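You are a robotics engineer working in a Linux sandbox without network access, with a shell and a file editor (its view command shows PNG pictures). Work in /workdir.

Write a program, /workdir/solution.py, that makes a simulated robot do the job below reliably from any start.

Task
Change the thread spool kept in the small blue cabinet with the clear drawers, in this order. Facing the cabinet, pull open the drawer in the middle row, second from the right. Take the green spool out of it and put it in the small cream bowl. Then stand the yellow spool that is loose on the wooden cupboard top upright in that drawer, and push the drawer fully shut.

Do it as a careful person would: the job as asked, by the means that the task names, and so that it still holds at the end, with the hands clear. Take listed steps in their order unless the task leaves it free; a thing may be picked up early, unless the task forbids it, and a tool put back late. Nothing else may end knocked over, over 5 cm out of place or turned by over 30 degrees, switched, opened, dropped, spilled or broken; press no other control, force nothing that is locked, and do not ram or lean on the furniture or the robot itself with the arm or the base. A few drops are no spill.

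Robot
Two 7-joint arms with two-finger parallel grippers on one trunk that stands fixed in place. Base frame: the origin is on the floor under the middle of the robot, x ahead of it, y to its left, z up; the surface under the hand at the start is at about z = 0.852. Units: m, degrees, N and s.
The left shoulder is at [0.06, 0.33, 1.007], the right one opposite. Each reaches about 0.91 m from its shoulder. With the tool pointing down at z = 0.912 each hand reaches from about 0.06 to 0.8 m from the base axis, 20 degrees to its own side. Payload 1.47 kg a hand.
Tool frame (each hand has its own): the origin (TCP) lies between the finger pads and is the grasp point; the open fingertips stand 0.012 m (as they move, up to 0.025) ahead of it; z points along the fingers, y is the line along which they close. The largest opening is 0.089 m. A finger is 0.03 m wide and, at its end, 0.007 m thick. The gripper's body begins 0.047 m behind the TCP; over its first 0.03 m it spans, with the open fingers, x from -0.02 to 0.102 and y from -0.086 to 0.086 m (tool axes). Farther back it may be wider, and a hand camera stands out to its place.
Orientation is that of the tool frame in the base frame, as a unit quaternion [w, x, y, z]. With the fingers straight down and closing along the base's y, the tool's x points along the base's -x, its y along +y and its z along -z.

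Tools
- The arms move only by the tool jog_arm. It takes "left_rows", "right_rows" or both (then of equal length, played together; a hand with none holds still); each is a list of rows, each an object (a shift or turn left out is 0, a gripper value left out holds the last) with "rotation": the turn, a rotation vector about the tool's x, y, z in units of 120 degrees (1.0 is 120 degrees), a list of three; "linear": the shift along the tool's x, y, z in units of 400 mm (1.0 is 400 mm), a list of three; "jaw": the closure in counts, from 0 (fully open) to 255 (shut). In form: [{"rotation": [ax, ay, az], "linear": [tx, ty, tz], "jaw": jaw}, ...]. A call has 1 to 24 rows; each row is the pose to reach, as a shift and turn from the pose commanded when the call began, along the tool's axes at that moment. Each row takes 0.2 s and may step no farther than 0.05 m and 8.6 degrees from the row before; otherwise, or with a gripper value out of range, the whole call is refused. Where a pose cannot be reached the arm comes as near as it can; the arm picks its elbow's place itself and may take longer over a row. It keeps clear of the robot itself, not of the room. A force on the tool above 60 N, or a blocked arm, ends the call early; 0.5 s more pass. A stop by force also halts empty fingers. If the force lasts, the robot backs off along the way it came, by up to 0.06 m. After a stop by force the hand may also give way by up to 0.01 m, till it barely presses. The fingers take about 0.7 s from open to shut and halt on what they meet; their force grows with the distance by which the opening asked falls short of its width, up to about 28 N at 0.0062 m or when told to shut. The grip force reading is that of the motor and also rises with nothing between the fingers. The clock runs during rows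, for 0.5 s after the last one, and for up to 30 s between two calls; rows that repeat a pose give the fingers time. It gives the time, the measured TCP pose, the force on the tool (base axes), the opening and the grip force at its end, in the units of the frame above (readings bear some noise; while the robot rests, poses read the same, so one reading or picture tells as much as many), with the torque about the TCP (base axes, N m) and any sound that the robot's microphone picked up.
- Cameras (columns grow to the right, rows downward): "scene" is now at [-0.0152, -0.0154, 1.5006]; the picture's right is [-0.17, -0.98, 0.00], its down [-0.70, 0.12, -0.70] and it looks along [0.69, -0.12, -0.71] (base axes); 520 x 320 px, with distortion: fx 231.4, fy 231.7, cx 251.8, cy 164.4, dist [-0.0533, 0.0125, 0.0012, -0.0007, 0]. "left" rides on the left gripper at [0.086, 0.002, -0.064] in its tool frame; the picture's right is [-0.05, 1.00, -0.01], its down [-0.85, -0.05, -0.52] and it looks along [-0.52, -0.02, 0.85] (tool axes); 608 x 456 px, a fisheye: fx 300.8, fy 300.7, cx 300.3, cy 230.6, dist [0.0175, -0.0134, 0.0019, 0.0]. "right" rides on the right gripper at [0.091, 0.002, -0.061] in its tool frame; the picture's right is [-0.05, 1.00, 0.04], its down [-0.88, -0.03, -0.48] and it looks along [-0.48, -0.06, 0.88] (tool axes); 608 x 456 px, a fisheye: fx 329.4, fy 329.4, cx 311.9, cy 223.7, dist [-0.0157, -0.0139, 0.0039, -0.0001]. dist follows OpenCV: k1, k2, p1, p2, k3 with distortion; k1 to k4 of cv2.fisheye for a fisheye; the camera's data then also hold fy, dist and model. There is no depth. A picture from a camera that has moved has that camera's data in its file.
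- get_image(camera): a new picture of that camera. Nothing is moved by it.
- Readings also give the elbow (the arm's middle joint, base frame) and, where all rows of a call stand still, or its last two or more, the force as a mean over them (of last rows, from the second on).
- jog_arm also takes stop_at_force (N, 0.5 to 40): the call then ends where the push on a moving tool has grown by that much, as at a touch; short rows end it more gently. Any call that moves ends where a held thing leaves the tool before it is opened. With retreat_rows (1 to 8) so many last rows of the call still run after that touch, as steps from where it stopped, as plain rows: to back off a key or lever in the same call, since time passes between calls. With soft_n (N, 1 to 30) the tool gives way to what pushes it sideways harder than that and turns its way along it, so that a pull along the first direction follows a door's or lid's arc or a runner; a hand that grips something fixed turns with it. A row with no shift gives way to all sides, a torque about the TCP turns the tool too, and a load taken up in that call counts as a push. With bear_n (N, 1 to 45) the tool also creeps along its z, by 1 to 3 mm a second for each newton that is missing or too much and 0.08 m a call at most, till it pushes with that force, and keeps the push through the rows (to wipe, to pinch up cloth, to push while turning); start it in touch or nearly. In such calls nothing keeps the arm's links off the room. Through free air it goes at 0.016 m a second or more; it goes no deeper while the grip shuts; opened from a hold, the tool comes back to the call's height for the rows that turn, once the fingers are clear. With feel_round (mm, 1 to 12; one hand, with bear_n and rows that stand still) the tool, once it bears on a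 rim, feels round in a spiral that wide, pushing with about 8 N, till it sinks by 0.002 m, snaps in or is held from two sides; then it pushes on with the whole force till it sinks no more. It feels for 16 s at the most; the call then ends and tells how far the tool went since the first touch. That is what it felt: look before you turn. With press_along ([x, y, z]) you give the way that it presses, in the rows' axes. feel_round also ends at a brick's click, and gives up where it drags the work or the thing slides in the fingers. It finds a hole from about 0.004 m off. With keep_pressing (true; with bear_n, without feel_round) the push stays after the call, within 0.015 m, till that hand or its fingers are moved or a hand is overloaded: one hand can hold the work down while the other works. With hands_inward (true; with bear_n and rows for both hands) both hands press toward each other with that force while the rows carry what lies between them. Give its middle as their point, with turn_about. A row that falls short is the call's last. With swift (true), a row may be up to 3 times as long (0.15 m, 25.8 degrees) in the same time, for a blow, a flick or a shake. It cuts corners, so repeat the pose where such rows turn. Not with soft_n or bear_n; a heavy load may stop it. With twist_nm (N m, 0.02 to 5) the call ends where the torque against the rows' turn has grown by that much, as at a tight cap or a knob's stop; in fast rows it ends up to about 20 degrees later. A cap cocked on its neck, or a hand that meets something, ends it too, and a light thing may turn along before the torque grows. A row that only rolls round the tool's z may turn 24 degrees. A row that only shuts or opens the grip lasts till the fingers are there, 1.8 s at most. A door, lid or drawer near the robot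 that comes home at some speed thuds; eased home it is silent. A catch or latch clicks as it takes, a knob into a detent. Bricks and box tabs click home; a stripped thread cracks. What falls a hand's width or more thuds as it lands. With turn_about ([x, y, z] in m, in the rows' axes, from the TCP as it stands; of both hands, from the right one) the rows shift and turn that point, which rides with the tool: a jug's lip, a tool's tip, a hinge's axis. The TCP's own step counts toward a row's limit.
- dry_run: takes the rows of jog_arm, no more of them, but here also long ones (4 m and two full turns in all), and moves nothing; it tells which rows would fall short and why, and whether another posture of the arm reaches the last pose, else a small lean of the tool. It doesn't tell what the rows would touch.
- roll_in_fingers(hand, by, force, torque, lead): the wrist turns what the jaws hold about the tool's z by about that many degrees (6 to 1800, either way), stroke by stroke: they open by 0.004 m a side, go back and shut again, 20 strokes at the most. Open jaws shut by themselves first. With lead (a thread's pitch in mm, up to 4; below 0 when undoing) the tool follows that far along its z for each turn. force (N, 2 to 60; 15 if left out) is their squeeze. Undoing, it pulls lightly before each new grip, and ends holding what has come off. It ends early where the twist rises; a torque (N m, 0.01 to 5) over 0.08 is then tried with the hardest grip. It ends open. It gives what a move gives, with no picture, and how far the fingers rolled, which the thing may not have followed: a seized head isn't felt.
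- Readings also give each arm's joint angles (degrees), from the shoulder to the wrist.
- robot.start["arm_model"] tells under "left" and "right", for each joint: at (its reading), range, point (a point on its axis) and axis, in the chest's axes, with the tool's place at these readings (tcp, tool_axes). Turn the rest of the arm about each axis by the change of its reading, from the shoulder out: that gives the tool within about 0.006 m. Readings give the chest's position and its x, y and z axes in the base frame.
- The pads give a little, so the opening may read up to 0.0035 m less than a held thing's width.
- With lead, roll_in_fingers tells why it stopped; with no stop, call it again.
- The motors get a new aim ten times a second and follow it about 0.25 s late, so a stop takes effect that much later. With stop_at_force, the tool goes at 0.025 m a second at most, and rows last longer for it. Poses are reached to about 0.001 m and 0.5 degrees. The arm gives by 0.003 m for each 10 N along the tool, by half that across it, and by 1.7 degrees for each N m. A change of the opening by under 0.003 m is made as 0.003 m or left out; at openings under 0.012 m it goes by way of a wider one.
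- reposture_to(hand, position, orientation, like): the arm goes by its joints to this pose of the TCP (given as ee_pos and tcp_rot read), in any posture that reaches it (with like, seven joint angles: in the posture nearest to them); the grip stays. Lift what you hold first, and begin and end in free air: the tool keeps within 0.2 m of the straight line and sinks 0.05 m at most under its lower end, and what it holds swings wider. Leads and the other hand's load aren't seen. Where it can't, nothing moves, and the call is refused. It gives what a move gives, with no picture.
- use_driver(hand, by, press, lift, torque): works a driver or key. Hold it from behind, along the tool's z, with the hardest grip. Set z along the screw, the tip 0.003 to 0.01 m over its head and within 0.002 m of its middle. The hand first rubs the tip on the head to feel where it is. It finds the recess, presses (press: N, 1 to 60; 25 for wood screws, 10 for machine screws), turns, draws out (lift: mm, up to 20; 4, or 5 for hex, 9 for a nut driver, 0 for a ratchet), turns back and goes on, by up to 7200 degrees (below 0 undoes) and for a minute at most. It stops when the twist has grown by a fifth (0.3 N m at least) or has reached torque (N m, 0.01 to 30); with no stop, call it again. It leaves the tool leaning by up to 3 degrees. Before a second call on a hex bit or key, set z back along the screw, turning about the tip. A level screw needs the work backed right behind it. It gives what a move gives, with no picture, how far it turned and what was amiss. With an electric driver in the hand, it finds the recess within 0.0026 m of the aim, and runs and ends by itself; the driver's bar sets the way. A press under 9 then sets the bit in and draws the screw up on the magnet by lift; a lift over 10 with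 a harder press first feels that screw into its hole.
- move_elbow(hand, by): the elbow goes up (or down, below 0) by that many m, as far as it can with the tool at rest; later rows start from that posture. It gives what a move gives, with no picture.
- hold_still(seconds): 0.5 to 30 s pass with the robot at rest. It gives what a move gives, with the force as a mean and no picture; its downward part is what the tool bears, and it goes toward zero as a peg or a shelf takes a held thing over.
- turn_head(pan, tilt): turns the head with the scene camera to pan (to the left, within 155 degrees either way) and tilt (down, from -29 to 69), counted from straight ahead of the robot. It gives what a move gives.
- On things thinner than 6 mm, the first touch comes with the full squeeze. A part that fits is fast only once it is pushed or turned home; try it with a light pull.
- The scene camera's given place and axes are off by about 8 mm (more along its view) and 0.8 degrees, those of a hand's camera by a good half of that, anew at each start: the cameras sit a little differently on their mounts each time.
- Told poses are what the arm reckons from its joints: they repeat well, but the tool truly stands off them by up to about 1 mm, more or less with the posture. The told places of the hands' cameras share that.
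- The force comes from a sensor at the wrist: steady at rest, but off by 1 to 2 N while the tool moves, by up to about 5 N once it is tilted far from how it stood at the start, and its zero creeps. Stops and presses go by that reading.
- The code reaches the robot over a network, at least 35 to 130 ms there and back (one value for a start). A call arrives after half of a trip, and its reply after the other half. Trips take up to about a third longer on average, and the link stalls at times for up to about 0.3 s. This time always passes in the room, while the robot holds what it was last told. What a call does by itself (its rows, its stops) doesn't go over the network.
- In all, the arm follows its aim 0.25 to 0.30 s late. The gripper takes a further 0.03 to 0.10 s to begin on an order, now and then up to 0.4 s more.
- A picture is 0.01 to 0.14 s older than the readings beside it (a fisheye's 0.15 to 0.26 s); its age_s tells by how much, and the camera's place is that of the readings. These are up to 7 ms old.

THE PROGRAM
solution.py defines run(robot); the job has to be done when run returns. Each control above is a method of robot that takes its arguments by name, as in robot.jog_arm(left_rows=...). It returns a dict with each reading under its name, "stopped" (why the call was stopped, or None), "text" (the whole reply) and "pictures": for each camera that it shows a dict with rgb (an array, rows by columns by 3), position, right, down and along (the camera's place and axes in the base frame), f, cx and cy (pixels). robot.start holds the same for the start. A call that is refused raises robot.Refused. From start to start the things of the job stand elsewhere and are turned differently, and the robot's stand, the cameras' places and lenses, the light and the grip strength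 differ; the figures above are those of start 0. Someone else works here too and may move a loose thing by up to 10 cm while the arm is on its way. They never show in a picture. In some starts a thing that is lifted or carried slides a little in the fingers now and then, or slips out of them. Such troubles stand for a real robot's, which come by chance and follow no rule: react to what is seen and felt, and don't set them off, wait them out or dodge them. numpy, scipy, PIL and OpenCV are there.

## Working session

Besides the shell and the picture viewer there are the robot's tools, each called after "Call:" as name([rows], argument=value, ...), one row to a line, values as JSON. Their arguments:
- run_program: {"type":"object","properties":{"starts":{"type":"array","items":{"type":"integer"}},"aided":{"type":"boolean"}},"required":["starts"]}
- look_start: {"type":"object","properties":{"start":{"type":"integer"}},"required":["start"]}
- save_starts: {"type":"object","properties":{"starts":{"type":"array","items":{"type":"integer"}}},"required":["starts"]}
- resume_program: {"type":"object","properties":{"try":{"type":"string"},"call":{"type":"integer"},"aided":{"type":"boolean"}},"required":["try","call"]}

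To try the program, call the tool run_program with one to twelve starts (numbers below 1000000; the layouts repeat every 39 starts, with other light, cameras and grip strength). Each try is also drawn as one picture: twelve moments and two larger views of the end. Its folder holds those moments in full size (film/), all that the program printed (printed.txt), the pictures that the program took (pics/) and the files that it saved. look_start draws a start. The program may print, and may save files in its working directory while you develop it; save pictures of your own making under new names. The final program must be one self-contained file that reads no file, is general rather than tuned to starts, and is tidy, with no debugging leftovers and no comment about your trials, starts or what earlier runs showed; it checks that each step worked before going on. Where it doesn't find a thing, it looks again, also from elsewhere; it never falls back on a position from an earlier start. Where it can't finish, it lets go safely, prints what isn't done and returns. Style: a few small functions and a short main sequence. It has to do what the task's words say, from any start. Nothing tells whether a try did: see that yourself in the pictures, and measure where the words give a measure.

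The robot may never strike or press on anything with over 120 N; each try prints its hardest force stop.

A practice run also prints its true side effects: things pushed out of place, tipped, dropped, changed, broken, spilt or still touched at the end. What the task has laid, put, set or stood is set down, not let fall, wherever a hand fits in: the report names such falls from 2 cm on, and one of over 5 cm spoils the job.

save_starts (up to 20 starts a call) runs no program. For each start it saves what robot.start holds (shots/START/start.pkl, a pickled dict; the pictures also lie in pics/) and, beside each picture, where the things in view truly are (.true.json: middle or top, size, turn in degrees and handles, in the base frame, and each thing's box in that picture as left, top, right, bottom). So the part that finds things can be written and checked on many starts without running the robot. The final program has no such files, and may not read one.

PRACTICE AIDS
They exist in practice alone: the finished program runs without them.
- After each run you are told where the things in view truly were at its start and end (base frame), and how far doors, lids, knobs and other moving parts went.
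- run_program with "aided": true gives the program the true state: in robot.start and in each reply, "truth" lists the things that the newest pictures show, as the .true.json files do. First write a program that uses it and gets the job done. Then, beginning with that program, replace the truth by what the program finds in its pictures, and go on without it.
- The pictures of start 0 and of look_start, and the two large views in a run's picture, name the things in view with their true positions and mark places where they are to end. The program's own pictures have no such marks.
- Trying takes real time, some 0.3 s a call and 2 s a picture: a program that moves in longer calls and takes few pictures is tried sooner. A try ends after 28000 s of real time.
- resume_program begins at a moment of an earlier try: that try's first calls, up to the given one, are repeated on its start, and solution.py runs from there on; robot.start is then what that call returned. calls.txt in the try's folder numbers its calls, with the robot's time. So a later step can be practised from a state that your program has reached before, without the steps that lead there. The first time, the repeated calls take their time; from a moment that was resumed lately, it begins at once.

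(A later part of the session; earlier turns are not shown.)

View /workdir/m.png

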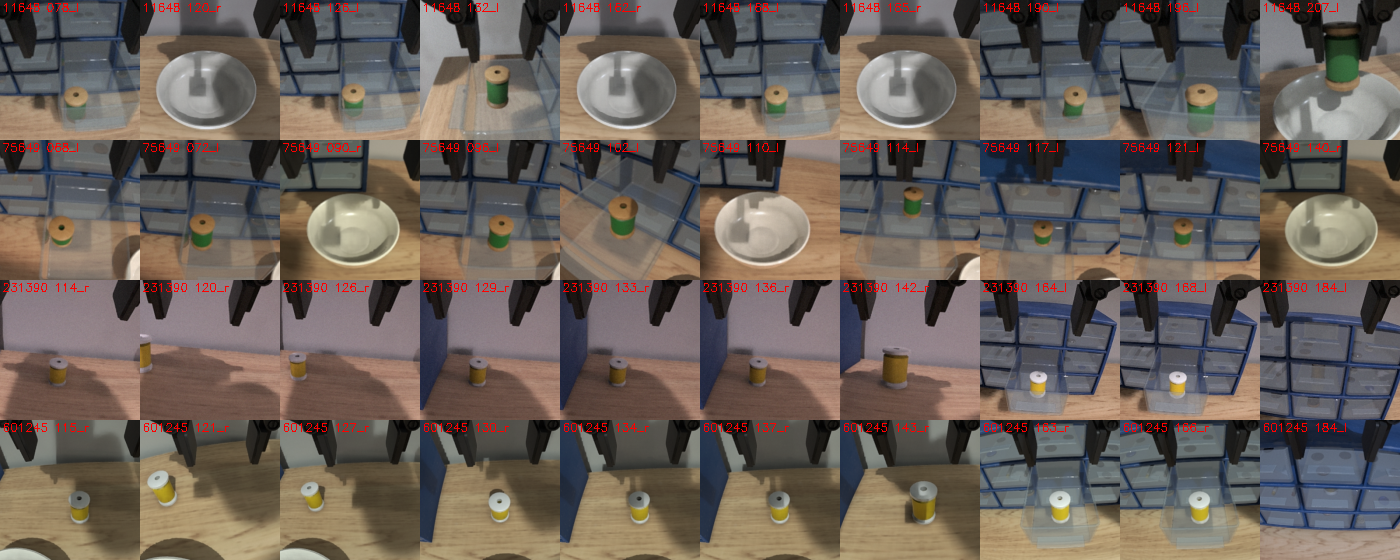

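Call:
run_program(starts=[421524,477899,589714,597106,718144,24940,177475,589626,737546,427587,460959,370741])

```text
start 421524: the program ran to its end; ended at 325 s after 189 calls; force stops 0; side effects: none; picture: runs/056_start421524/film.png
truly, at the start (base frame, m): middle third trimmings cabinet drawer middle [0.773, 0.065, 0.838], slid to 0.0 (shut 0.0, open 0.117); small bowl middle [0.602, -0.04, 0.77], turned -91.0 degrees; thread spool middle [0.663, -0.157, 0.769], turned 178.0 degrees; middle third trimmings cabinet drawer inside top [0.775, 0.065, 0.824], turned -95.0 degrees; water bottle cap middle [0.701, -0.407, 0.932], turned -95.0 degrees; dial middle [0.591, -0.151, 0.795], turned to 0.0 degrees (shut 0.0, open 355.0); water bottle middle [0.701, -0.407, 0.843], turned -95.0 degrees; drying timer middle [0.591, -0.151, 0.766], turned -95.0 degrees; top right trimmings cabinet drawer middle [0.766, -0.03, 0.901], slid to 0.0 (shut 0.0, open 0.117); button middle [0.74, 0.001, 0.889], turned -50.0 degrees; button middle [0.737, 0.175, 0.889], turned 85.0 degrees; middle right trimmings cabinet drawer middle [0.766, -0.03, 0.838], slid to 0.0 (shut 0.0, open 0.117); button middle [0.714, -0.049, 0.763], turned -45.0 degrees; button middle [0.744, 0.094, 0.889], turned -77.0 degrees; button middle [0.745, 0.27, 0.889], turned -95.0 degrees; button middle [0.762, 0.181, 0.889], turned -97.0 degrees
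truly, at the end (base frame, m): middle third trimmings cabinet drawer middle [0.773, 0.065, 0.838], slid to -0.0 (shut 0.0, open 0.117); thread spool middle [0.597, -0.04, 0.776], turned -116.0 degrees; small bowl middle [0.602, -0.04, 0.77], turned -91.0 degrees; thread spool middle [0.751, 0.065, 0.843], turned -156.0 degrees
truly, parts that move: middle third trimmings cabinet drawer slides from 0 (shut) to 117 (open) mm: 0 at the start, 0 to 116.9 on the way, -0 at the end; dial turns from 0 (shut) to 355 (open) degrees: 0 at the start, 0 to 0 on the way, 0 at the end; top right trimmings cabinet drawer slides from 0 (shut) to 117 (open) mm: 0 at the start, 0 to 0 on the way, 0 at the end; middle right trimmings cabinet drawer slides from 0 (shut) to 117 (open) mm: 0 at the start, 0 to 0 on the way, 0 at the end; top second trimmings cabinet drawer slides from 0 (shut) to 117 (open) mm: 0 at the start, 0 to 0 on the way, 0 at the end; top left trimmings cabinet drawer slides from 0 (shut) to 117 (open) mm: 0 at the start, 0 to 0 on the way, 0 at the end; bottom right trimmings cabinet drawer slides from 0 (shut) to 117 (open) mm: 0 at the start, 0 to 0 on the way, 0 at the end; top third trimmings cabinet drawer slides from 0 (shut) to 117 (open) mm: 0 at the start, 0 to 0 on the way, 0 at the end
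Setback: the green spool did not come along
The spool is changed and the drawer is shut.

start 477899: the program ran to its end; ended at 349 s after 193 calls; force stops 0; side effects: none; picture: runs/056_start477899/film.png
truly, at the start (base frame, m): middle third trimmings cabinet drawer middle [0.669, 0.142, 0.956], slid to 0.0265 (shut 0.0, open 0.133); thread spool middle [0.698, 0.111, 0.963], turned 127.0 degrees; small bowl middle [0.455, 0.331, 0.88], turned 106.0 degrees; thread spool middle [0.41, 0.178, 0.879], turned -179.0 degrees; middle third trimmings cabinet drawer inside top [0.671, 0.142, 0.941], turned -89.0 degrees; dial middle [0.517, -0.147, 0.908], turned to 0.0 degrees (shut 0.0, open 355.0); button middle [0.668, 0.022, 1.014], turned -68.0 degrees; top right trimmings cabinet drawer middle [0.698, 0.035, 1.028], slid to 0.0 (shut 0.0, open 0.133); drying timer middle [0.517, -0.147, 0.875], turned -89.0 degrees; button middle [0.674, 0.114, 1.014], turned -129.0 degrees; button middle [0.699, 0.065, 1.014], turned -46.0 degrees; button middle [0.658, 0.251, 1.014], turned -53.0 degrees; button middle [0.639, 0.371, 1.014], turned -89.0 degrees; button middle [0.732, 0.023, 1.014], turned -9.0 degrees; top third trimmings cabinet drawer middle [0.696, 0.143, 1.028], slid to 0.0 (shut 0.0, open 0.133); middle right trimmings cabinet drawer middle [0.698, 0.035, 0.956], slid to 0.0 (shut 0.0, open 0.133)
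truly, at the end (base frame, m): middle third trimmings cabinet drawer middle [0.696, 0.143, 0.956], slid to -0.0 (shut 0.0, open 0.133); thread spool middle [0.451, 0.329, 0.886], turned -69.0 degrees; small bowl middle [0.455, 0.331, 0.88], turned 106.0 degrees; thread spool middle [0.672, 0.142, 0.963], turned 176.0 degrees; water bottle cap middle [0.672, -0.399, 1.069], turned -89.0 degrees; button middle [0.639, 0.371, 1.014], turned -89.0 degrees; button middle [0.658, 0.251, 1.014], turned -53.0 degrees; button middle [0.675, 0.275, 1.014], turned -21.0 degrees; top left trimmings cabinet drawer middle [0.691, 0.36, 1.028], slid to 0.0 (shut 0.0, open 0.133); dial middle [0.517, -0.147, 0.908], turned to 0.0 degrees (shut 0.0, open 355.0); top second trimmings cabinet drawer middle [0.693, 0.251, 1.028], slid to 0.0 (shut 0.0, open 0.133)
truly, parts that move: middle third trimmings cabinet drawer slides from 0 (shut) to 133 (open) mm: 26.5 at the start, 0 to 132.6 on the way, -0 at the end; dial turns from 0 (shut) to 355 (open) degrees: 0 at the start, 0 to 0 on the way, 0 at the end; top right trimmings cabinet drawer slides from 0 (shut) to 133 (open) mm: 0 at the start, 0 to 0 on the way, 0 at the end; top third trimmings cabinet drawer slides from 0 (shut) to 133 (open) mm: 0 at the start, 0 to 0 on the way, 0 at the end; middle right trimmings cabinet drawer slides from 0 (shut) to 133 (open) mm: 0 at the start, 0 to 0 on the way, 0 at the end; spotlight switch rocker turns from -7 (shut) to 7 (open) degrees: 7 at the start, 7 to 7 on the way, 7 at the end; top left trimmings cabinet drawer slides from 0 (shut) to 133 (open) mm: 0 at the start, 0 to 0 on the way, 0 at the end; top second trimmings cabinet drawer slides from 0 (shut) to 133 (open) mm: 0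 at the start, 0 to 0 on the way, 0 at the end
The spool is changed and the drawer is shut.

start 589714: the program ran to its end; ended at 222 s after 129 calls; force stops 0; side effects: none; picture: runs/056_start589714/film.png
truly, at the start (base frame, m): middle third trimmings cabinet drawer middle [0.695, 0.096, 0.874], slid to 0.0 (shut 0.0, open 0.121); thread spool middle [0.69, 0.099, 0.881], turned -167.0 degrees; small bowl middle [0.493, 0.143, 0.805], turned -62.0 degrees; thread spool middle [0.473, -0.089, 0.804], turned 70.0 degrees; dial middle [0.521, -0.205, 0.83], turned to 0.0 degrees (shut 0.0, open 355.0); button middle [0.65, 0.307, 0.927], turned -91.0 degrees; button middle [0.657, -0.008, 0.927], turned -100.0 degrees; button middle [0.671, 0.21, 0.927], turned -81.0 degrees; button middle [0.667, 0.03, 0.927], turned -68.0 degrees; drying timer middle [0.521, -0.205, 0.8], turned -91.0 degrees; top right trimmings cabinet drawer middle [0.694, -0.003, 0.94], slid to 0.0 (shut 0.0, open 0.121); button middle [0.689, 0.295, 0.927], turned -51.0 degrees; top left trimmings cabinet drawer middle [0.697, 0.295, 0.94], slid to 0.0 (shut 0.0, open 0.121); button middle [0.677, 0.165, 0.927], turned -27.0 degrees; top second trimmings cabinet drawer middle [0.696, 0.196, 0.94], slid to 0.0 (shut 0.0, open 0.121); button middle [0.666, -0.013, 0.862], turned -75.0 degrees
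truly, at the end (base frame, m): middle third trimmings cabinet drawer middle [0.695, 0.096, 0.874], slid to -0.0 (shut 0.0, open 0.121); thread spool middle [0.49, 0.143, 0.811], turned 175.0 degrees; small bowl middle [0.493, 0.143, 0.805], turned -62.0 degrees; thread spool middle [0.671, 0.097, 0.881], turned 95.0 degrees; water bottle cap middle [0.655, -0.399, 0.984], turned -91.0 degrees
truly, parts that move: middle third trimmings cabinet drawer slides from 0 (shut) to 121 (open) mm: 0 at the start, 0 to 121.4 on the way, -0 at the end; dial turns from 0 (shut) to 355 (open) degrees: 0 at the start, 0 to 0 on the way, 0 at the end; top right trimmings cabinet drawer slides from 0 (shut) to 121 (open) mm: 0 at the start, 0 to 0 on the way, 0 at the end; top left trimmings cabinet drawer slides from 0 (shut) to 121 (open) mm: 0 at the start, 0 to 0 on the way, 0 at the end; top second trimmings cabinet drawer slides from 0 (shut) to 121 (open) mm: 0 at the start, 0 to 0 on the way, 0 at the end; middle right trimmings cabinet drawer slides from 0 (shut) to 121 (open) mm: 0 at the start, 0 to 0 on the way, 0 at the end; top third trimmings cabinet drawer slides from 0 (shut) to 121 (open) mm: 0 at the start, 0 to 0 on the way, 0 at the end; bottom right trimmings cabinet drawer slides from 0 (shut) to 121 (open) mm: 0 at the start, 0 to 0 on the way, 0 at the end
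The spool is changed and the drawer is shut.

start 597106: the program ran to its end; ended at 415 s after 219 calls; force stops 0; side effects: none; picture: runs/056_start597106/film.png
truly, at the start (base frame, m): middle third trimmings cabinet drawer middle [0.641, 0.172, 0.938], slid to 0.0258 (shut 0.0, open 0.132); thread spool middle [0.655, 0.175, 0.944], turned -104.0 degrees; small bowl middle [0.54, -0.117, 0.863], turned -31.0 degrees; thread spool middle [0.768, -0.367, 0.86], turned 162.0 degrees; middle third trimmings cabinet drawer inside top [0.642, 0.172, 0.923], turned -85.0 degrees; button middle [0.614, 0.182, 0.996], turned 95.0 degrees; button middle [0.605, 0.29, 0.996], turned -85.0 degrees; button middle [0.624, 0.075, 0.996], turned -85.0 degrees; button middle [0.635, 0.258, 0.996], turned -34.0 degrees; top third trimmings cabinet drawer middle [0.666, 0.174, 1.009], slid to 0.0 (shut 0.0, open 0.132); top second trimmings cabinet drawer middle [0.657, 0.282, 1.009], slid to 0.0 (shut 0.0, open 0.132); button middle [0.596, 0.397, 0.996], turned -85.0 degrees; button middle [0.672, 0.083, 0.996], turned -61.0 degrees; top right trimmings cabinet drawer middle [0.676, 0.067, 1.009], slid to 0.0 (shut 0.0, open 0.132); button middle [0.626, 0.051, 0.925], turned -76.0 degrees; water bottle cap middle [0.676, -0.365, 1.052], turned -85.0 degrees
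truly, at the end (base frame, m): middle third trimmings cabinet drawer middle [0.666, 0.174, 0.938], slid to -0.0 (shut 0.0, open 0.132); thread spool middle [0.536, -0.119, 0.867], turned -128.0 degrees; small bowl middle [0.541, -0.118, 0.863], turned -31.0 degrees; thread spool middle [0.643, 0.171, 0.944], turned -76.0 degrees; button middle [0.596, 0.397, 0.996], turned -85.0 degrees; button middle [0.605, 0.29, 0.996], turned -85.0 degrees; water bottle cap middle [0.676, -0.365, 1.052], turned -85.0 degrees; top left trimmings cabinet drawer middle [0.648, 0.389, 1.009], slid to 0.0 (shut 0.0, open 0.132); button middle [0.635, 0.258, 0.996], turned -34.0 degrees; button middle [0.614, 0.182, 0.996], turned 95.0 degrees; top second trimmings cabinet drawer middle [0.657, 0.282, 1.009], slid to 0.0 (shut 0.0, open 0.132); dial middle [0.531, -0.409, 0.89], turned to 0.0 degrees (shut 0.0, open 355.0)
truly, parts that move: middle third trimmings cabinet drawer slides from 0 (shut) to 132 (open) mm: 25.8 at the start, -0 to 131.8 on the way, -0 at the end; top third trimmings cabinet drawer slides from 0 (shut) to 132 (open) mm: 0 at the start, 0 to 0 on the way, 0 at the end; top second trimmings cabinet drawer slides from 0 (shut) to 132 (open) mm: 0 at the start, 0 to 0 on the way, 0 at the end; top right trimmings cabinet drawer slides from 0 (shut) to 132 (open) mm: 0 at the start, 0 to 0 on the way, 0 at the end; top left trimmings cabinet drawer slides from 0 (shut) to 132 (open) mm: 0 at the start, 0 to 0 on the way, 0 at the end; middle second trimmings cabinet drawer slides from 0 (shut) to 132 (open) mm: 0 at the start, 0 to 0 on the way, 0 at the end; middle left trimmings cabinet drawer slides from 0 (shut) to 132 (open) mm: 0 at the start, 0 to 0 on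 the way, 0 at the end; dial turns from 0 (shut) to 355 (open) degrees: 0 at the start, 0 to 0 on the way, 0 at the end
Setback: stopped (left hand): the held thing left the tool; the commanded pose is now the measured one
The spool is changed and the drawer is shut.

start 718144: the program ran to its end; ended at 244 s after 142 calls; force stops 0; side effects: none; picture: runs/056_start718144/film.png
truly, at the start (base frame, m): middle third trimmings cabinet drawer middle [0.668, 0.181, 0.872], slid to 0.0 (shut 0.0, open 0.121); small bowl middle [0.603, -0.067, 0.805], turned -105.0 degrees; thread spool middle [0.68, -0.179, 0.801], turned -122.0 degrees; middle third trimmings cabinet drawer inside top [0.67, 0.181, 0.858], turned -86.0 degrees; button middle [0.614, 0.288, 0.925], turned -86.0 degrees; button middle [0.607, 0.387, 0.925], turned 94.0 degrees; button middle [0.637, 0.173, 0.925], turned -126.0 degrees; button middle [0.653, 0.279, 0.925], turned 134.0 degrees; top second trimmings cabinet drawer middle [0.661, 0.279, 0.938], slid to 0.0 (shut 0.0, open 0.121); button middle [0.655, 0.3, 0.925], turned -166.0 degrees; top third trimmings cabinet drawer middle [0.668, 0.181, 0.938], slid to 0.0 (shut 0.0, open 0.121); button middle [0.647, 0.378, 0.925], turned -46.0 degrees; top left trimmings cabinet drawer middle [0.655, 0.378, 0.938], slid to 0.0 (shut 0.0, open 0.121); button middle [0.683, 0.185, 0.925], turned 8.0 degrees; middle second trimmings cabinet drawer middle [0.661, 0.279, 0.872], slid to 0.0 (shut 0.0, open 0.121); button middle [0.696, 0.208, 0.925], turned -25.0 degrees
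truly, at the end (base frame, m): middle third trimmings cabinet drawer middle [0.668, 0.181, 0.872], slid to -0.0 (shut 0.0, open 0.121); thread spool middle [0.603, -0.067, 0.808], turned 61.0 degrees; small bowl middle [0.603, -0.067, 0.805], turned -105.0 degrees; thread spool middle [0.644, 0.178, 0.878], turned -94.0 degrees; button middle [0.607, 0.387, 0.925], turned 94.0 degrees; button middle [0.614, 0.288, 0.925], turned -86.0 degrees
truly, parts that move: middle third trimmings cabinet drawer slides from 0 (shut) to 121 (open) mm: 0 at the start, 0 to 121.1 on the way, -0 at the end; top second trimmings cabinet drawer slides from 0 (shut) to 121 (open) mm: 0 at the start, 0 to 0 on the way, 0 at the end; top third trimmings cabinet drawer slides from 0 (shut) to 121 (open) mm: 0 at the start, 0 to 0 on the way, 0 at the end; top left trimmings cabinet drawer slides from 0 (shut) to 121 (open) mm: 0 at the start, 0 to 0 on the way, 0 at the end; middle second trimmings cabinet drawer slides from 0 (shut) to 121 (open) mm: 0 at the start, 0 to 0 on the way, 0 at the end; middle left trimmings cabinet drawer slides from 0 (shut) to 121 (open) mm: 0 at the start, 0 to 0 on the way, 0 at the end; top right trimmings cabinet drawer slides from 0 (shut) to 121 (open) mm: 0 at the start, 0 to 0 on the way, 0 at the end; dial turns from 0 (shut) to 355 (open) degrees: 0 at the start, 0 to 0 on the way, 0 at the end
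The spool is changed and the drawer is shut.

start 24940: the program ran to its end; ended at 220 s after 128 calls; force stops 0; side effects: none; picture: runs/056_start24940/film.png
truly, at the start (base frame, m): middle third trimmings cabinet drawer middle [0.653, 0.156, 0.925], slid to 0.0256 (shut 0.0, open 0.13); thread spool middle [0.652, 0.168, 0.932], turned -16.0 degrees; small bowl middle [0.397, 0.122, 0.853], turned -108.0 degrees; thread spool middle [0.592, -0.08, 0.851], turned 47.0 degrees; middle third trimmings cabinet drawer inside top [0.654, 0.156, 0.91], turned -92.0 degrees; dial middle [0.488, -0.043, 0.877], turned to 0.0 degrees (shut 0.0, open 355.0); button middle [0.634, 0.032, 0.982], turned 108.0 degrees; drying timer middle [0.488, -0.043, 0.846], turned -92.0 degrees; button middle [0.672, 0.031, 0.982], turned 173.0 degrees; top right trimmings cabinet drawer middle [0.674, 0.049, 0.995], slid to 0.0 (shut 0.0, open 0.13); button middle [0.637, 0.04, 0.912], turned -39.0 degrees; button middle [0.654, 0.138, 0.982], turned -60.0 degrees; button middle [0.698, 0.057, 0.982], turned -48.0 degrees; button middle [0.633, 0.275, 0.982], turned -92.0 degrees; middle right trimmings cabinet drawer middle [0.674, 0.049, 0.925], slid to 0.0 (shut 0.0, open 0.13); button middle [0.664, 0.058, 0.912], turned -58.0 degrees
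truly, at the end (base frame, m): middle third trimmings cabinet drawer middle [0.678, 0.155, 0.925], slid to -0.0 (shut 0.0, open 0.13); thread spool middle [0.398, 0.122, 0.858], turned -34.0 degrees; small bowl middle [0.398, 0.123, 0.853], turned -108.0 degrees; thread spool middle [0.652, 0.156, 0.932], turned 70.0 degrees; water bottle cap middle [0.62, -0.372, 1.028], turned -92.0 degrees; button middle [0.633, 0.275, 0.982], turned -92.0 degrees; button middle [0.637, 0.381, 0.982], turned -92.0 degrees; button middle [0.655, 0.296, 0.982], turned -23.0 degrees
truly, parts that move: middle third trimmings cabinet drawer slides from 0 (shut) to 130 (open) mm: 25.6 at the start, -0 to 129.3 on the way, -0 at the end; dial turns from 0 (shut) to 355 (open) degrees: 0 at the start, 0 to 0 on the way, 0 at the end; top right trimmings cabinet drawer slides from 0 (shut) to 130 (open) mm: 0 at the start, 0 to 0 on the way, 0 at the end; middle right trimmings cabinet drawer slides from 0 (shut) to 130 (open) mm: 0 at the start, 0 to 0 on the way, 0 at the end; top third trimmings cabinet drawer slides from 0 (shut) to 130 (open) mm: 0 at the start, 0 to 0 on the way, 0 at the end; spotlight switch rocker turns from -7 (shut) to 7 (open) degrees: 7 at the start, 7 to 7 on the way, 7 at the end; top second trimmings cabinet drawer slides from 0 (shut) to 130 (open) mm: 0 at the start, 0 to 0 on the way, 0 at the end; top left trimmings cabinet drawer slides from 0 (shut) to 130 (open) mm: 0 at the start, 0 to 0 on the way, 0 at the end
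The spool is changed and the drawer is shut.

start 177475: the program ran to its end; ended at 250 s after 140 calls; force stops 0; side effects: none; picture: runs/056_start177475/film.png
truly, at the start (base frame, m): middle third trimmings cabinet drawer middle [0.803, 0.13, 0.954], slid to 0.0 (shut 0.0, open 0.134); thread spool middle [0.819, 0.139, 0.961], turned 68.0 degrees; small bowl middle [0.544, -0.097, 0.879], turned 155.0 degrees; thread spool middle [0.779, -0.108, 0.876], turned 132.0 degrees; dial middle [0.693, -0.25, 0.905], turned to 0.0 degrees (shut 0.0, open 355.0); button middle [0.746, 0.25, 1.012], turned -88.0 degrees; drying timer middle [0.693, -0.25, 0.872], turned -88.0 degrees
truly, at the end (base frame, m): middle third trimmings cabinet drawer middle [0.803, 0.13, 0.954], slid to -0.0 (shut 0.0, open 0.134); thread spool middle [0.541, -0.097, 0.884], turned 37.0 degrees; small bowl middle [0.544, -0.098, 0.879], turned 155.0 degrees; thread spool middle [0.774, 0.129, 0.961], turned 167.0 degrees; middle third trimmings cabinet drawer inside top [0.804, 0.13, 0.938], turned -88.0 degrees
truly, parts that move: middle third trimmings cabinet drawer slides from 0 (shut) to 134 (open) mm: 0 at the start, 0 to 134 on the way, -0 at the end; dial turns from 0 (shut) to 355 (open) degrees: 0 at the start, 0 to 0 on the way, 0 at the end; spotlight switch rocker turns from -7 (shut) to 7 (open) degrees: 7 at the start, 7 to 7 on the way, 7 at the end; top right trimmings cabinet drawer slides from 0 (shut) to 134 (open) mm: 0 at the start, 0 to 0 on the way, 0 at the end; middle right trimmings cabinet drawer slides from 0 (shut) to 134 (open) mm: 0 at the start, 0 to 0 on the way, 0 at the end; top third trimmings cabinet drawer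 slides from 0 (shut) to 134 (open) mm: 0 at the start, 0 to 0 on the way, 0 at the end; bottom right trimmings cabinet drawer slides from 0 (shut) to 134 (open) mm: 0 at the start, 0 to 0 on the way, 0 at the end; bottom third trimmings cabinet drawer slides from 0 (shut) to 134 (open) mm: 0 at the start, 0 to 0 on the way, 0 at the end
The spool is changed and the drawer is shut.

start 589626: the program ran to its end; ended at 321 s after 171 calls; force stops 0; side effects: none; picture: runs/056_start589626/film.png
truly, at the start (base frame, m): middle third trimmings cabinet drawer middle [0.576, 0.63, 0.858], slid to 0.0 (shut 0.0, open 0.119); small bowl middle [0.38, 0.547, 0.791], turned -154.0 degrees; thread spool middle [0.608, 0.421, 0.79], turned 2.0 degrees; middle third trimmings cabinet drawer inside top [0.578, 0.631, 0.844], turned -51.0 degrees; button middle [0.558, 0.6, 0.911], turned -45.0 degrees; button middle [0.488, 0.696, 0.911], turned -61.0 degrees; button middle [0.523, 0.672, 0.911], turned 34.0 degrees; top third trimmings cabinet drawer middle [0.576, 0.63, 0.923], slid to 0.0 (shut 0.0, open 0.119); button middle [0.612, 0.544, 0.911], turned 18.0 degrees; top second trimmings cabinet drawer middle [0.516, 0.706, 0.923], slid to 0.0 (shut 0.0, open 0.119); button middle [0.573, 0.651, 0.911], turned -146.0 degrees; button middle [0.63, 0.524, 0.911], turned -27.0 degrees; top right trimmings cabinet drawer middle [0.637, 0.554, 0.923], slid to 0.0 (shut 0.0, open 0.119); button middle [0.411, 0.762, 0.911], turned -51.0 degrees; button middle [0.594, 0.551, 0.846], turned 97.0 degrees; dial middle [0.55, 0.395, 0.815], turned to 0.0 degrees (shut 0.0, open 355.0)
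truly, at the end (base frame, m): middle third trimmings cabinet drawer middle [0.576, 0.63, 0.858], slid to -0.0 (shut 0.0, open 0.119); thread spool middle [0.379, 0.546, 0.796], turned 168.0 degrees; small bowl middle [0.38, 0.547, 0.791], turned -154.0 degrees; thread spool middle [0.56, 0.617, 0.865], turned 42.0 degrees
truly, parts that move: middle third trimmings cabinet drawer slides from 0 (shut) to 119 (open) mm: 0 at the start, 0 to 119.4 on the way, -0 at the end; top third trimmings cabinet drawer slides from 0 (shut) to 119 (open) mm: 0 at the start, 0 to 0 on the way, 0 at the end; top second trimmings cabinet drawer slides from 0 (shut) to 119 (open) mm: 0 at the start, 0 to 0 on the way, 0 at the end; top right trimmings cabinet drawer slides from 0 (shut) to 119 (open) mm: 0 at the start, 0 to 0 on the way, 0 at the end; dial turns from 0 (shut) to 355 (open) degrees: 0 at the start, 0 to 0 on the way, 0 at the end; middle right trimmings cabinet drawer slides from 0 (shut) to 119 (open) mm: 0 at the start, 0 to 0 on the way, 0 at the end; spotlight switch rocker turns from -7 (shut) to 7 (open) degrees: 7 at the start, 7 to 7 on the way, 7 at the end; bottom right trimmings cabinet drawer slides from 0 (shut) to 119 (open) mm: 0 at the start, 0 to 0 on the way, 0 at the end
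The spool is changed and the drawer is shut.

start 737546: the program ran to its end; ended at 297 s after 163 calls; force stops 0; side effects: none; picture: runs/056_start737546/film.png
truly, at the start (base frame, m): middle third trimmings cabinet drawer middle [0.785, 0.285, 0.842], slid to 0.0 (shut 0.0, open 0.117); small bowl middle [0.56, 0.14, 0.777], turned 150.0 degrees; thread spool middle [0.552, -0.006, 0.776], turned 150.0 degrees; dial middle [0.652, -0.006, 0.799], turned to 0.0 degrees (shut 0.0, open 355.0); drying timer middle [0.652, -0.006, 0.771], turned -84.0 degrees; button middle [0.717, 0.482, 0.894], turned 96.0 degrees; button middle [0.754, 0.352, 0.894], turned -99.0 degrees; button middle [0.756, 0.475, 0.894], turned -44.0 degrees; top second trimmings cabinet drawer middle [0.774, 0.381, 0.906], slid to 0.0 (shut 0.0, open 0.117); top left trimmings cabinet drawer middle [0.764, 0.476, 0.906], slid to 0.0 (shut 0.0, open 0.117)
truly, at the end (base frame, m): middle third trimmings cabinet drawer middle [0.785, 0.285, 0.842], slid to -0.0 (shut 0.0, open 0.117); thread spool middle [0.561, 0.14, 0.783], turned -57.0 degrees; small bowl middle [0.56, 0.14, 0.777], turned 150.0 degrees; thread spool middle [0.763, 0.283, 0.85], turned 175.0 degrees
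truly, parts that move: middle third trimmings cabinet drawer slides from 0 (shut) to 117 (open) mm: 0 at the start, 0 to 117.4 on the way, -0 at the end; dial turns from 0 (shut) to 355 (open) degrees: 0 at the start, 0 to 0 on the way, 0 at the end; top second trimmings cabinet drawer slides from 0 (shut) to 117 (open) mm: 0 at the start, 0 to 0 on the way, 0 at the end; top left trimmings cabinet drawer slides from 0 (shut) to 117 (open) mm: 0 at the start, 0 to 0 on the way, 0 at the end; spotlight switch rocker turns from -7 (shut) to 7 (open) degrees: 7 at the start, 7 to 7 on the way, 7 at the end; top right trimmings cabinet drawer slides from 0 (shut) to 117 (open) mm: 0 at the start, 0 to 0 on the way, 0 at the end; middle right trimmings cabinet drawer slides from 0 (shut) to 117 (open) mm: 0 at the start, 0 to 0 on the way, 0 at the end; top third trimmings cabinet drawer slides from 0 (shut) to 117 (open) mm: 0 at the start, 0 to 0 on the way, 0 at the end
The spool is changed and the drawer is shut.

start 427587: the program ran to its end; ended at 339 s after 186 calls; force stops 0; side effects: none; picture: runs/056_start427587/film.png
truly, at the start (base frame, m): middle third trimmings cabinet drawer middle [0.689, 0.178, 0.921], slid to 0.0 (shut 0.0, open 0.128); thread spool middle [0.634, 0.145, 0.929], turned -83.0 degrees; small bowl middle [0.65, -0.07, 0.85], turned -82.0 degrees; thread spool middle [0.443, -0.347, 0.848], turned 136.0 degrees; middle third trimmings cabinet drawer inside top [0.691, 0.178, 0.906], turned -87.0 degrees; button middle [0.646, 0.142, 0.977], turned -100.0 degrees; button middle [0.648, 0.103, 0.977], turned -45.0 degrees; button middle [0.633, 0.291, 0.977], turned -87.0 degrees; button middle [0.661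, 0.052, 0.977], turned -92.0 degrees; button middle [0.681, 0.202, 0.977], turned -48.0 degrees; top third trimmings cabinet drawer middle [0.689, 0.178, 0.99], slid to 0.0 (shut 0.0, open 0.128); button middle [0.675, 0.281, 0.977], turned -47.0 degrees; top second trimmings cabinet drawer middle [0.683, 0.282, 0.99], slid to 0.0 (shut 0.0, open 0.128); top right trimmings cabinet drawer middle [0.695, 0.073, 0.99], slid to 0.0 (shut 0.0, open 0.128); dial middle [0.54, -0.36, 0.874], turned to 0.0 degrees (shut 0.0, open 355.0); button middle [0.627, 0.396, 0.977], turned 93.0 degrees
truly, at the end (base frame, m): middle third trimmings cabinet drawer middle [0.689, 0.178, 0.921], slid to -0.0 (shut 0.0, open 0.128); thread spool middle [0.649, -0.072, 0.856], turned -61.0 degrees; small bowl middle [0.65, -0.07, 0.85], turned -82.0 degrees; thread spool middle [0.664, 0.176, 0.929], turned 174.0 degrees; button middle [0.627, 0.396, 0.977], turned 93.0 degrees; button middle [0.633, 0.291, 0.977], turned -87.0 degrees; water bottle cap middle [0.682, -0.345, 1.021], turned -87.0 degrees; dial middle [0.54, -0.36, 0.874], turned to 0.0 degrees (shut 0.0, open 355.0); top left trimmings cabinet drawer middle [0.677, 0.386, 0.99], slid to 0.0 (shut 0.0, open 0.128)
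truly, parts that move: middle third trimmings cabinet drawer slides from 0 (shut) to 128 (open) mm: 0 at the start, 0 to 127.9 on the way, -0 at the end; top third trimmings cabinet drawer slides from 0 (shut) to 128 (open) mm: 0 at the start, 0 to 0 on the way, 0 at the end; top second trimmings cabinet drawer slides from 0 (shut) to 128 (open) mm: 0 at the start, 0 to 0 on the way, 0 at the end; top right trimmings cabinet drawer slides from 0 (shut) to 128 (open) mm: 0 at the start, 0 to 0 on the way, 0 at the end; dial turns from 0 (shut) to 355 (open) degrees: 0 at the start, 0 to 0 on the way, 0 at the end; top left trimmings cabinet drawer slides from 0 (shut) to 128 (open) mm: 0 at the start, 0 to 0 on the way, 0 at the end; middle second trimmings cabinet drawer slides from 0 (shut) to 128 (open) mm: 0 at the start, 0 to 0 on the way, 0 at the end; middle left trimmings cabinet drawer slides from 0 (shut) to 128 (open) mm: 0 at the start, 0 to 0 on the way, 0 at the end
The spool is changed and the drawer is shut.

start 460959: the program ran to its end; ended at 982 s after 572 calls; force stops 0; side effects: thread spool tipped; picture: runs/056_start460959/film.png
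truly, at the start (base frame, m): middle third trimmings cabinet drawer middle [0.641, 0.156, 0.85], slid to 0.0 (shut 0.0, open 0.119); small bowl middle [0.449, 0.269, 0.781], turned 36.0 degrees; thread spool middle [0.389, -0.047, 0.783], turned 163.0 degrees; button middle [0.601, 0.078, 0.902], turned 69.0 degrees; top right trimmings cabinet drawer middle [0.637, 0.059, 0.914], slid to 0.0 (shut 0.0, open 0.119); button middle [0.623, 0.086, 0.902], turned 118.0 degrees; dial middle [0.467, -0.013, 0.806], turned to 0.0 degrees (shut 0.0, open 355.0); middle right trimmings cabinet drawer middle [0.637, 0.059, 0.85], slid to 0.0 (shut 0.0, open 0.119); drying timer middle [0.467, -0.013, 0.777], turned -92.0 degrees; top third trimmings cabinet drawer middle [0.641, 0.156, 0.914], slid to 0.0 (shut 0.0, open 0.119); button middle [0.604, 0.187, 0.902], turned -83.0 degrees; button middle [0.603, 0.364, 0.902], turned -92.0 degrees; bottom right trimmings cabinet drawer middle [0.637, 0.059, 0.786], slid to 0.0 (shut 0.0, open 0.119); button middle [0.614, 0.224, 0.902], turned -104.0 degrees; thread spool middle [0.614, 0.163, 0.794], turned -92.0 degrees; top second trimmings cabinet drawer middle [0.644, 0.253, 0.914], slid to 0.0 (shut 0.0, open 0.119)
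truly, at the end (base frame, m): middle third trimmings cabinet drawer middle [0.522, 0.161, 0.85], slid to 0.1191 (shut 0.0, open 0.119); thread spool middle [0.446, 0.268, 0.789], turned 122.0 degrees; small bowl middle [0.45, 0.268, 0.781], turned 36.0 degrees; thread spool middle [0.103, 0.149, 0.06], turned -125.0 degrees; middle third trimmings cabinet drawer inside top [0.523, 0.161, 0.836], turned -92.0 degrees; water bottle cap middle [0.589, -0.328, 0.939], turned -92.0 degrees; spotlight switch rocker middle [0.723, -0.467, 1.136], turned to 7.0 degrees (shut -7.0, open 7.0)
truly, parts that move: middle third trimmings cabinet drawer slides from 0 (shut) to 119 (open) mm: 0 at the start, 0 to 119.2 on the way, 119.1 at the end; top right trimmings cabinet drawer slides from 0 (shut) to 119 (open) mm: 0 at the start, 0 to 0 on the way, 0 at the end; dial turns from 0 (shut) to 355 (open) degrees: 0 at the start, 0 to 0 on the way, 0 at the end; middle right trimmings cabinet drawer slides from 0 (shut) to 119 (open) mm: 0 at the start, 0 to 0 on the way, 0 at the end; top third trimmings cabinet drawer slides from 0 (shut) to 119 (open) mm: 0 at the start, 0 to 0 on the way, 0 at the end; bottom right trimmings cabinet drawer slides from 0 (shut) to 119 (open) mm: 0 at the start, 0 to 0 on the way, 0 at the end; top second trimmings cabinet drawer slides from 0 (shut) to 119 (open) mm: 0 at the start, 0 to 0 on the way, 0 at the end; bottom third trimmings cabinet drawer slides from 0 (shut) to 119 (open) mm: 0 at the start, 0 to 0 on the way, 0 at the end
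Setback: the bowl is not seen where it was
Setback: the yellow spool did not come along
Setback: the yellow spool did not come along
Setback: the yellow spool is not to be seen
Setback: the yellow spool is not to be seen
Setback: the yellow spool is not to be seen
Setback: the yellow spool is not to be seen
Setback: the yellow spool is not to be seen
Setback: the yellow spool is not to be seen
Setback: the yellow spool is not to be seen
Setback: the yellow spool is not to be seen
Setback: the yellow spool is not to be seen
Setback: the yellow spool is not to be seen
Setback: the yellow spool is not to be seen
Setback: the yellow spool is not to be seen
Not done: stand the yellow spool in the drawer; shut the drawer

start 370741: the program ran to its end; ended at 230 s after 137 calls; force stops 0; side effects: none; picture: runs/056_start370741/film.png
truly, at the start (base frame, m): middle third trimmings cabinet drawer middle [0.692, 0.032, 0.973], slid to 0.0257 (shut 0.0, open 0.135); thread spool middle [0.64, 0.012, 0.98], turned -4.0 degrees; small bowl middle [0.483, 0.119, 0.897], turned 59.0 degrees; thread spool middle [0.508, -0.055, 0.895], turned 82.0 degrees; middle third trimmings cabinet drawer inside top [0.693, 0.032, 0.957], turned -88.0 degrees; dial middle [0.539, -0.295, 0.924], turned to 0.0 degrees (shut 0.0, open 355.0); button middle [0.674, -0.093, 1.032], turned -69.0 degrees; drying timer middle [0.539, -0.295, 0.891], turned -88.0 degrees; button middle [0.661, 0.154, 1.032], turned 92.0 degrees; button middle [0.658, 0.264, 1.032], turned -88.0 degrees; button middle [0.665, 0.044, 1.032], turned -88.0 degrees; button middle [0.668, -0.066, 0.959], turned -88.0 degrees; top right trimmings cabinet drawer middle [0.721, -0.078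, 1.046], slid to 0.0 (shut 0.0, open 0.135); button middle [0.727, -0.057, 1.032], turned -67.0 degrees; top second trimmings cabinet drawer middle [0.714, 0.142, 1.046], slid to 0.0 (shut 0.0, open 0.135); button middle [0.701, 0.252, 1.032], turned -48.0 degrees
truly, at the end (base frame, m): middle third trimmings cabinet drawer middle [0.717, 0.032, 0.973], slid to -0.0 (shut 0.0, open 0.135); thread spool middle [0.48, 0.117, 0.903], turned 21.0 degrees; small bowl middle [0.484, 0.118, 0.897], turned 59.0 degrees; thread spool middle [0.69, 0.03, 0.98], turned 63.0 degrees; middle third trimmings cabinet drawer inside top [0.719, 0.032, 0.957], turned -88.0 degrees; dial middle [0.539, -0.295, 0.924], turned to 0.0 degrees (shut 0.0, open 355.0); button middle [0.658, 0.264, 1.032], turned -88.0 degrees; drying timer middle [0.539, -0.295, 0.891], turned -88.0 degrees; button middle [0.661, 0.154, 1.032], turned 92.0 degrees; top left trimmings cabinet drawer middle [0.71, 0.252, 1.046], slid to 0.0 (shut 0.0, open 0.135); water bottle cap middle [0.697, -0.517, 1.095], turned -88.0 degrees
truly, parts that move: middle third trimmings cabinet drawer slides from 0 (shut) to 135 (open) mm: 25.7 at the start, -0 to 134.6 on the way, -0 at the end; dial turns from 0 (shut) to 355 (open) degrees: 0 at the start, 0 to 0 on the way, 0 at the end; top right trimmings cabinet drawer slides from 0 (shut) to 135 (open) mm: 0 at the start, 0 to 0 on the way, 0 at the end; top second trimmings cabinet drawer slides from 0 (shut) to 135 (open) mm: 0 at the start, 0 to 0 on the way, 0 at the end; top left trimmings cabinet drawer slides from 0 (shut) to 135 (open) mm: 0 at the start, 0 to 0 on the way, 0 at the end; top third trimmings cabinet drawer slides from 0 (shut) to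 135 (open) mm: 0 at the start, 0 to 0 on the way, 0 at the end; middle right trimmings cabinet drawer slides from 0 (shut) to 135 (open) mm: 0 at the start, 0 to 0 on the way, 0 at the end; spotlight switch rocker turns from -7 (shut) to 7 (open) degrees: 7 at the start, 7 to 7 on the way, 7 at the end
The spool is changed and the drawer is shut.
```

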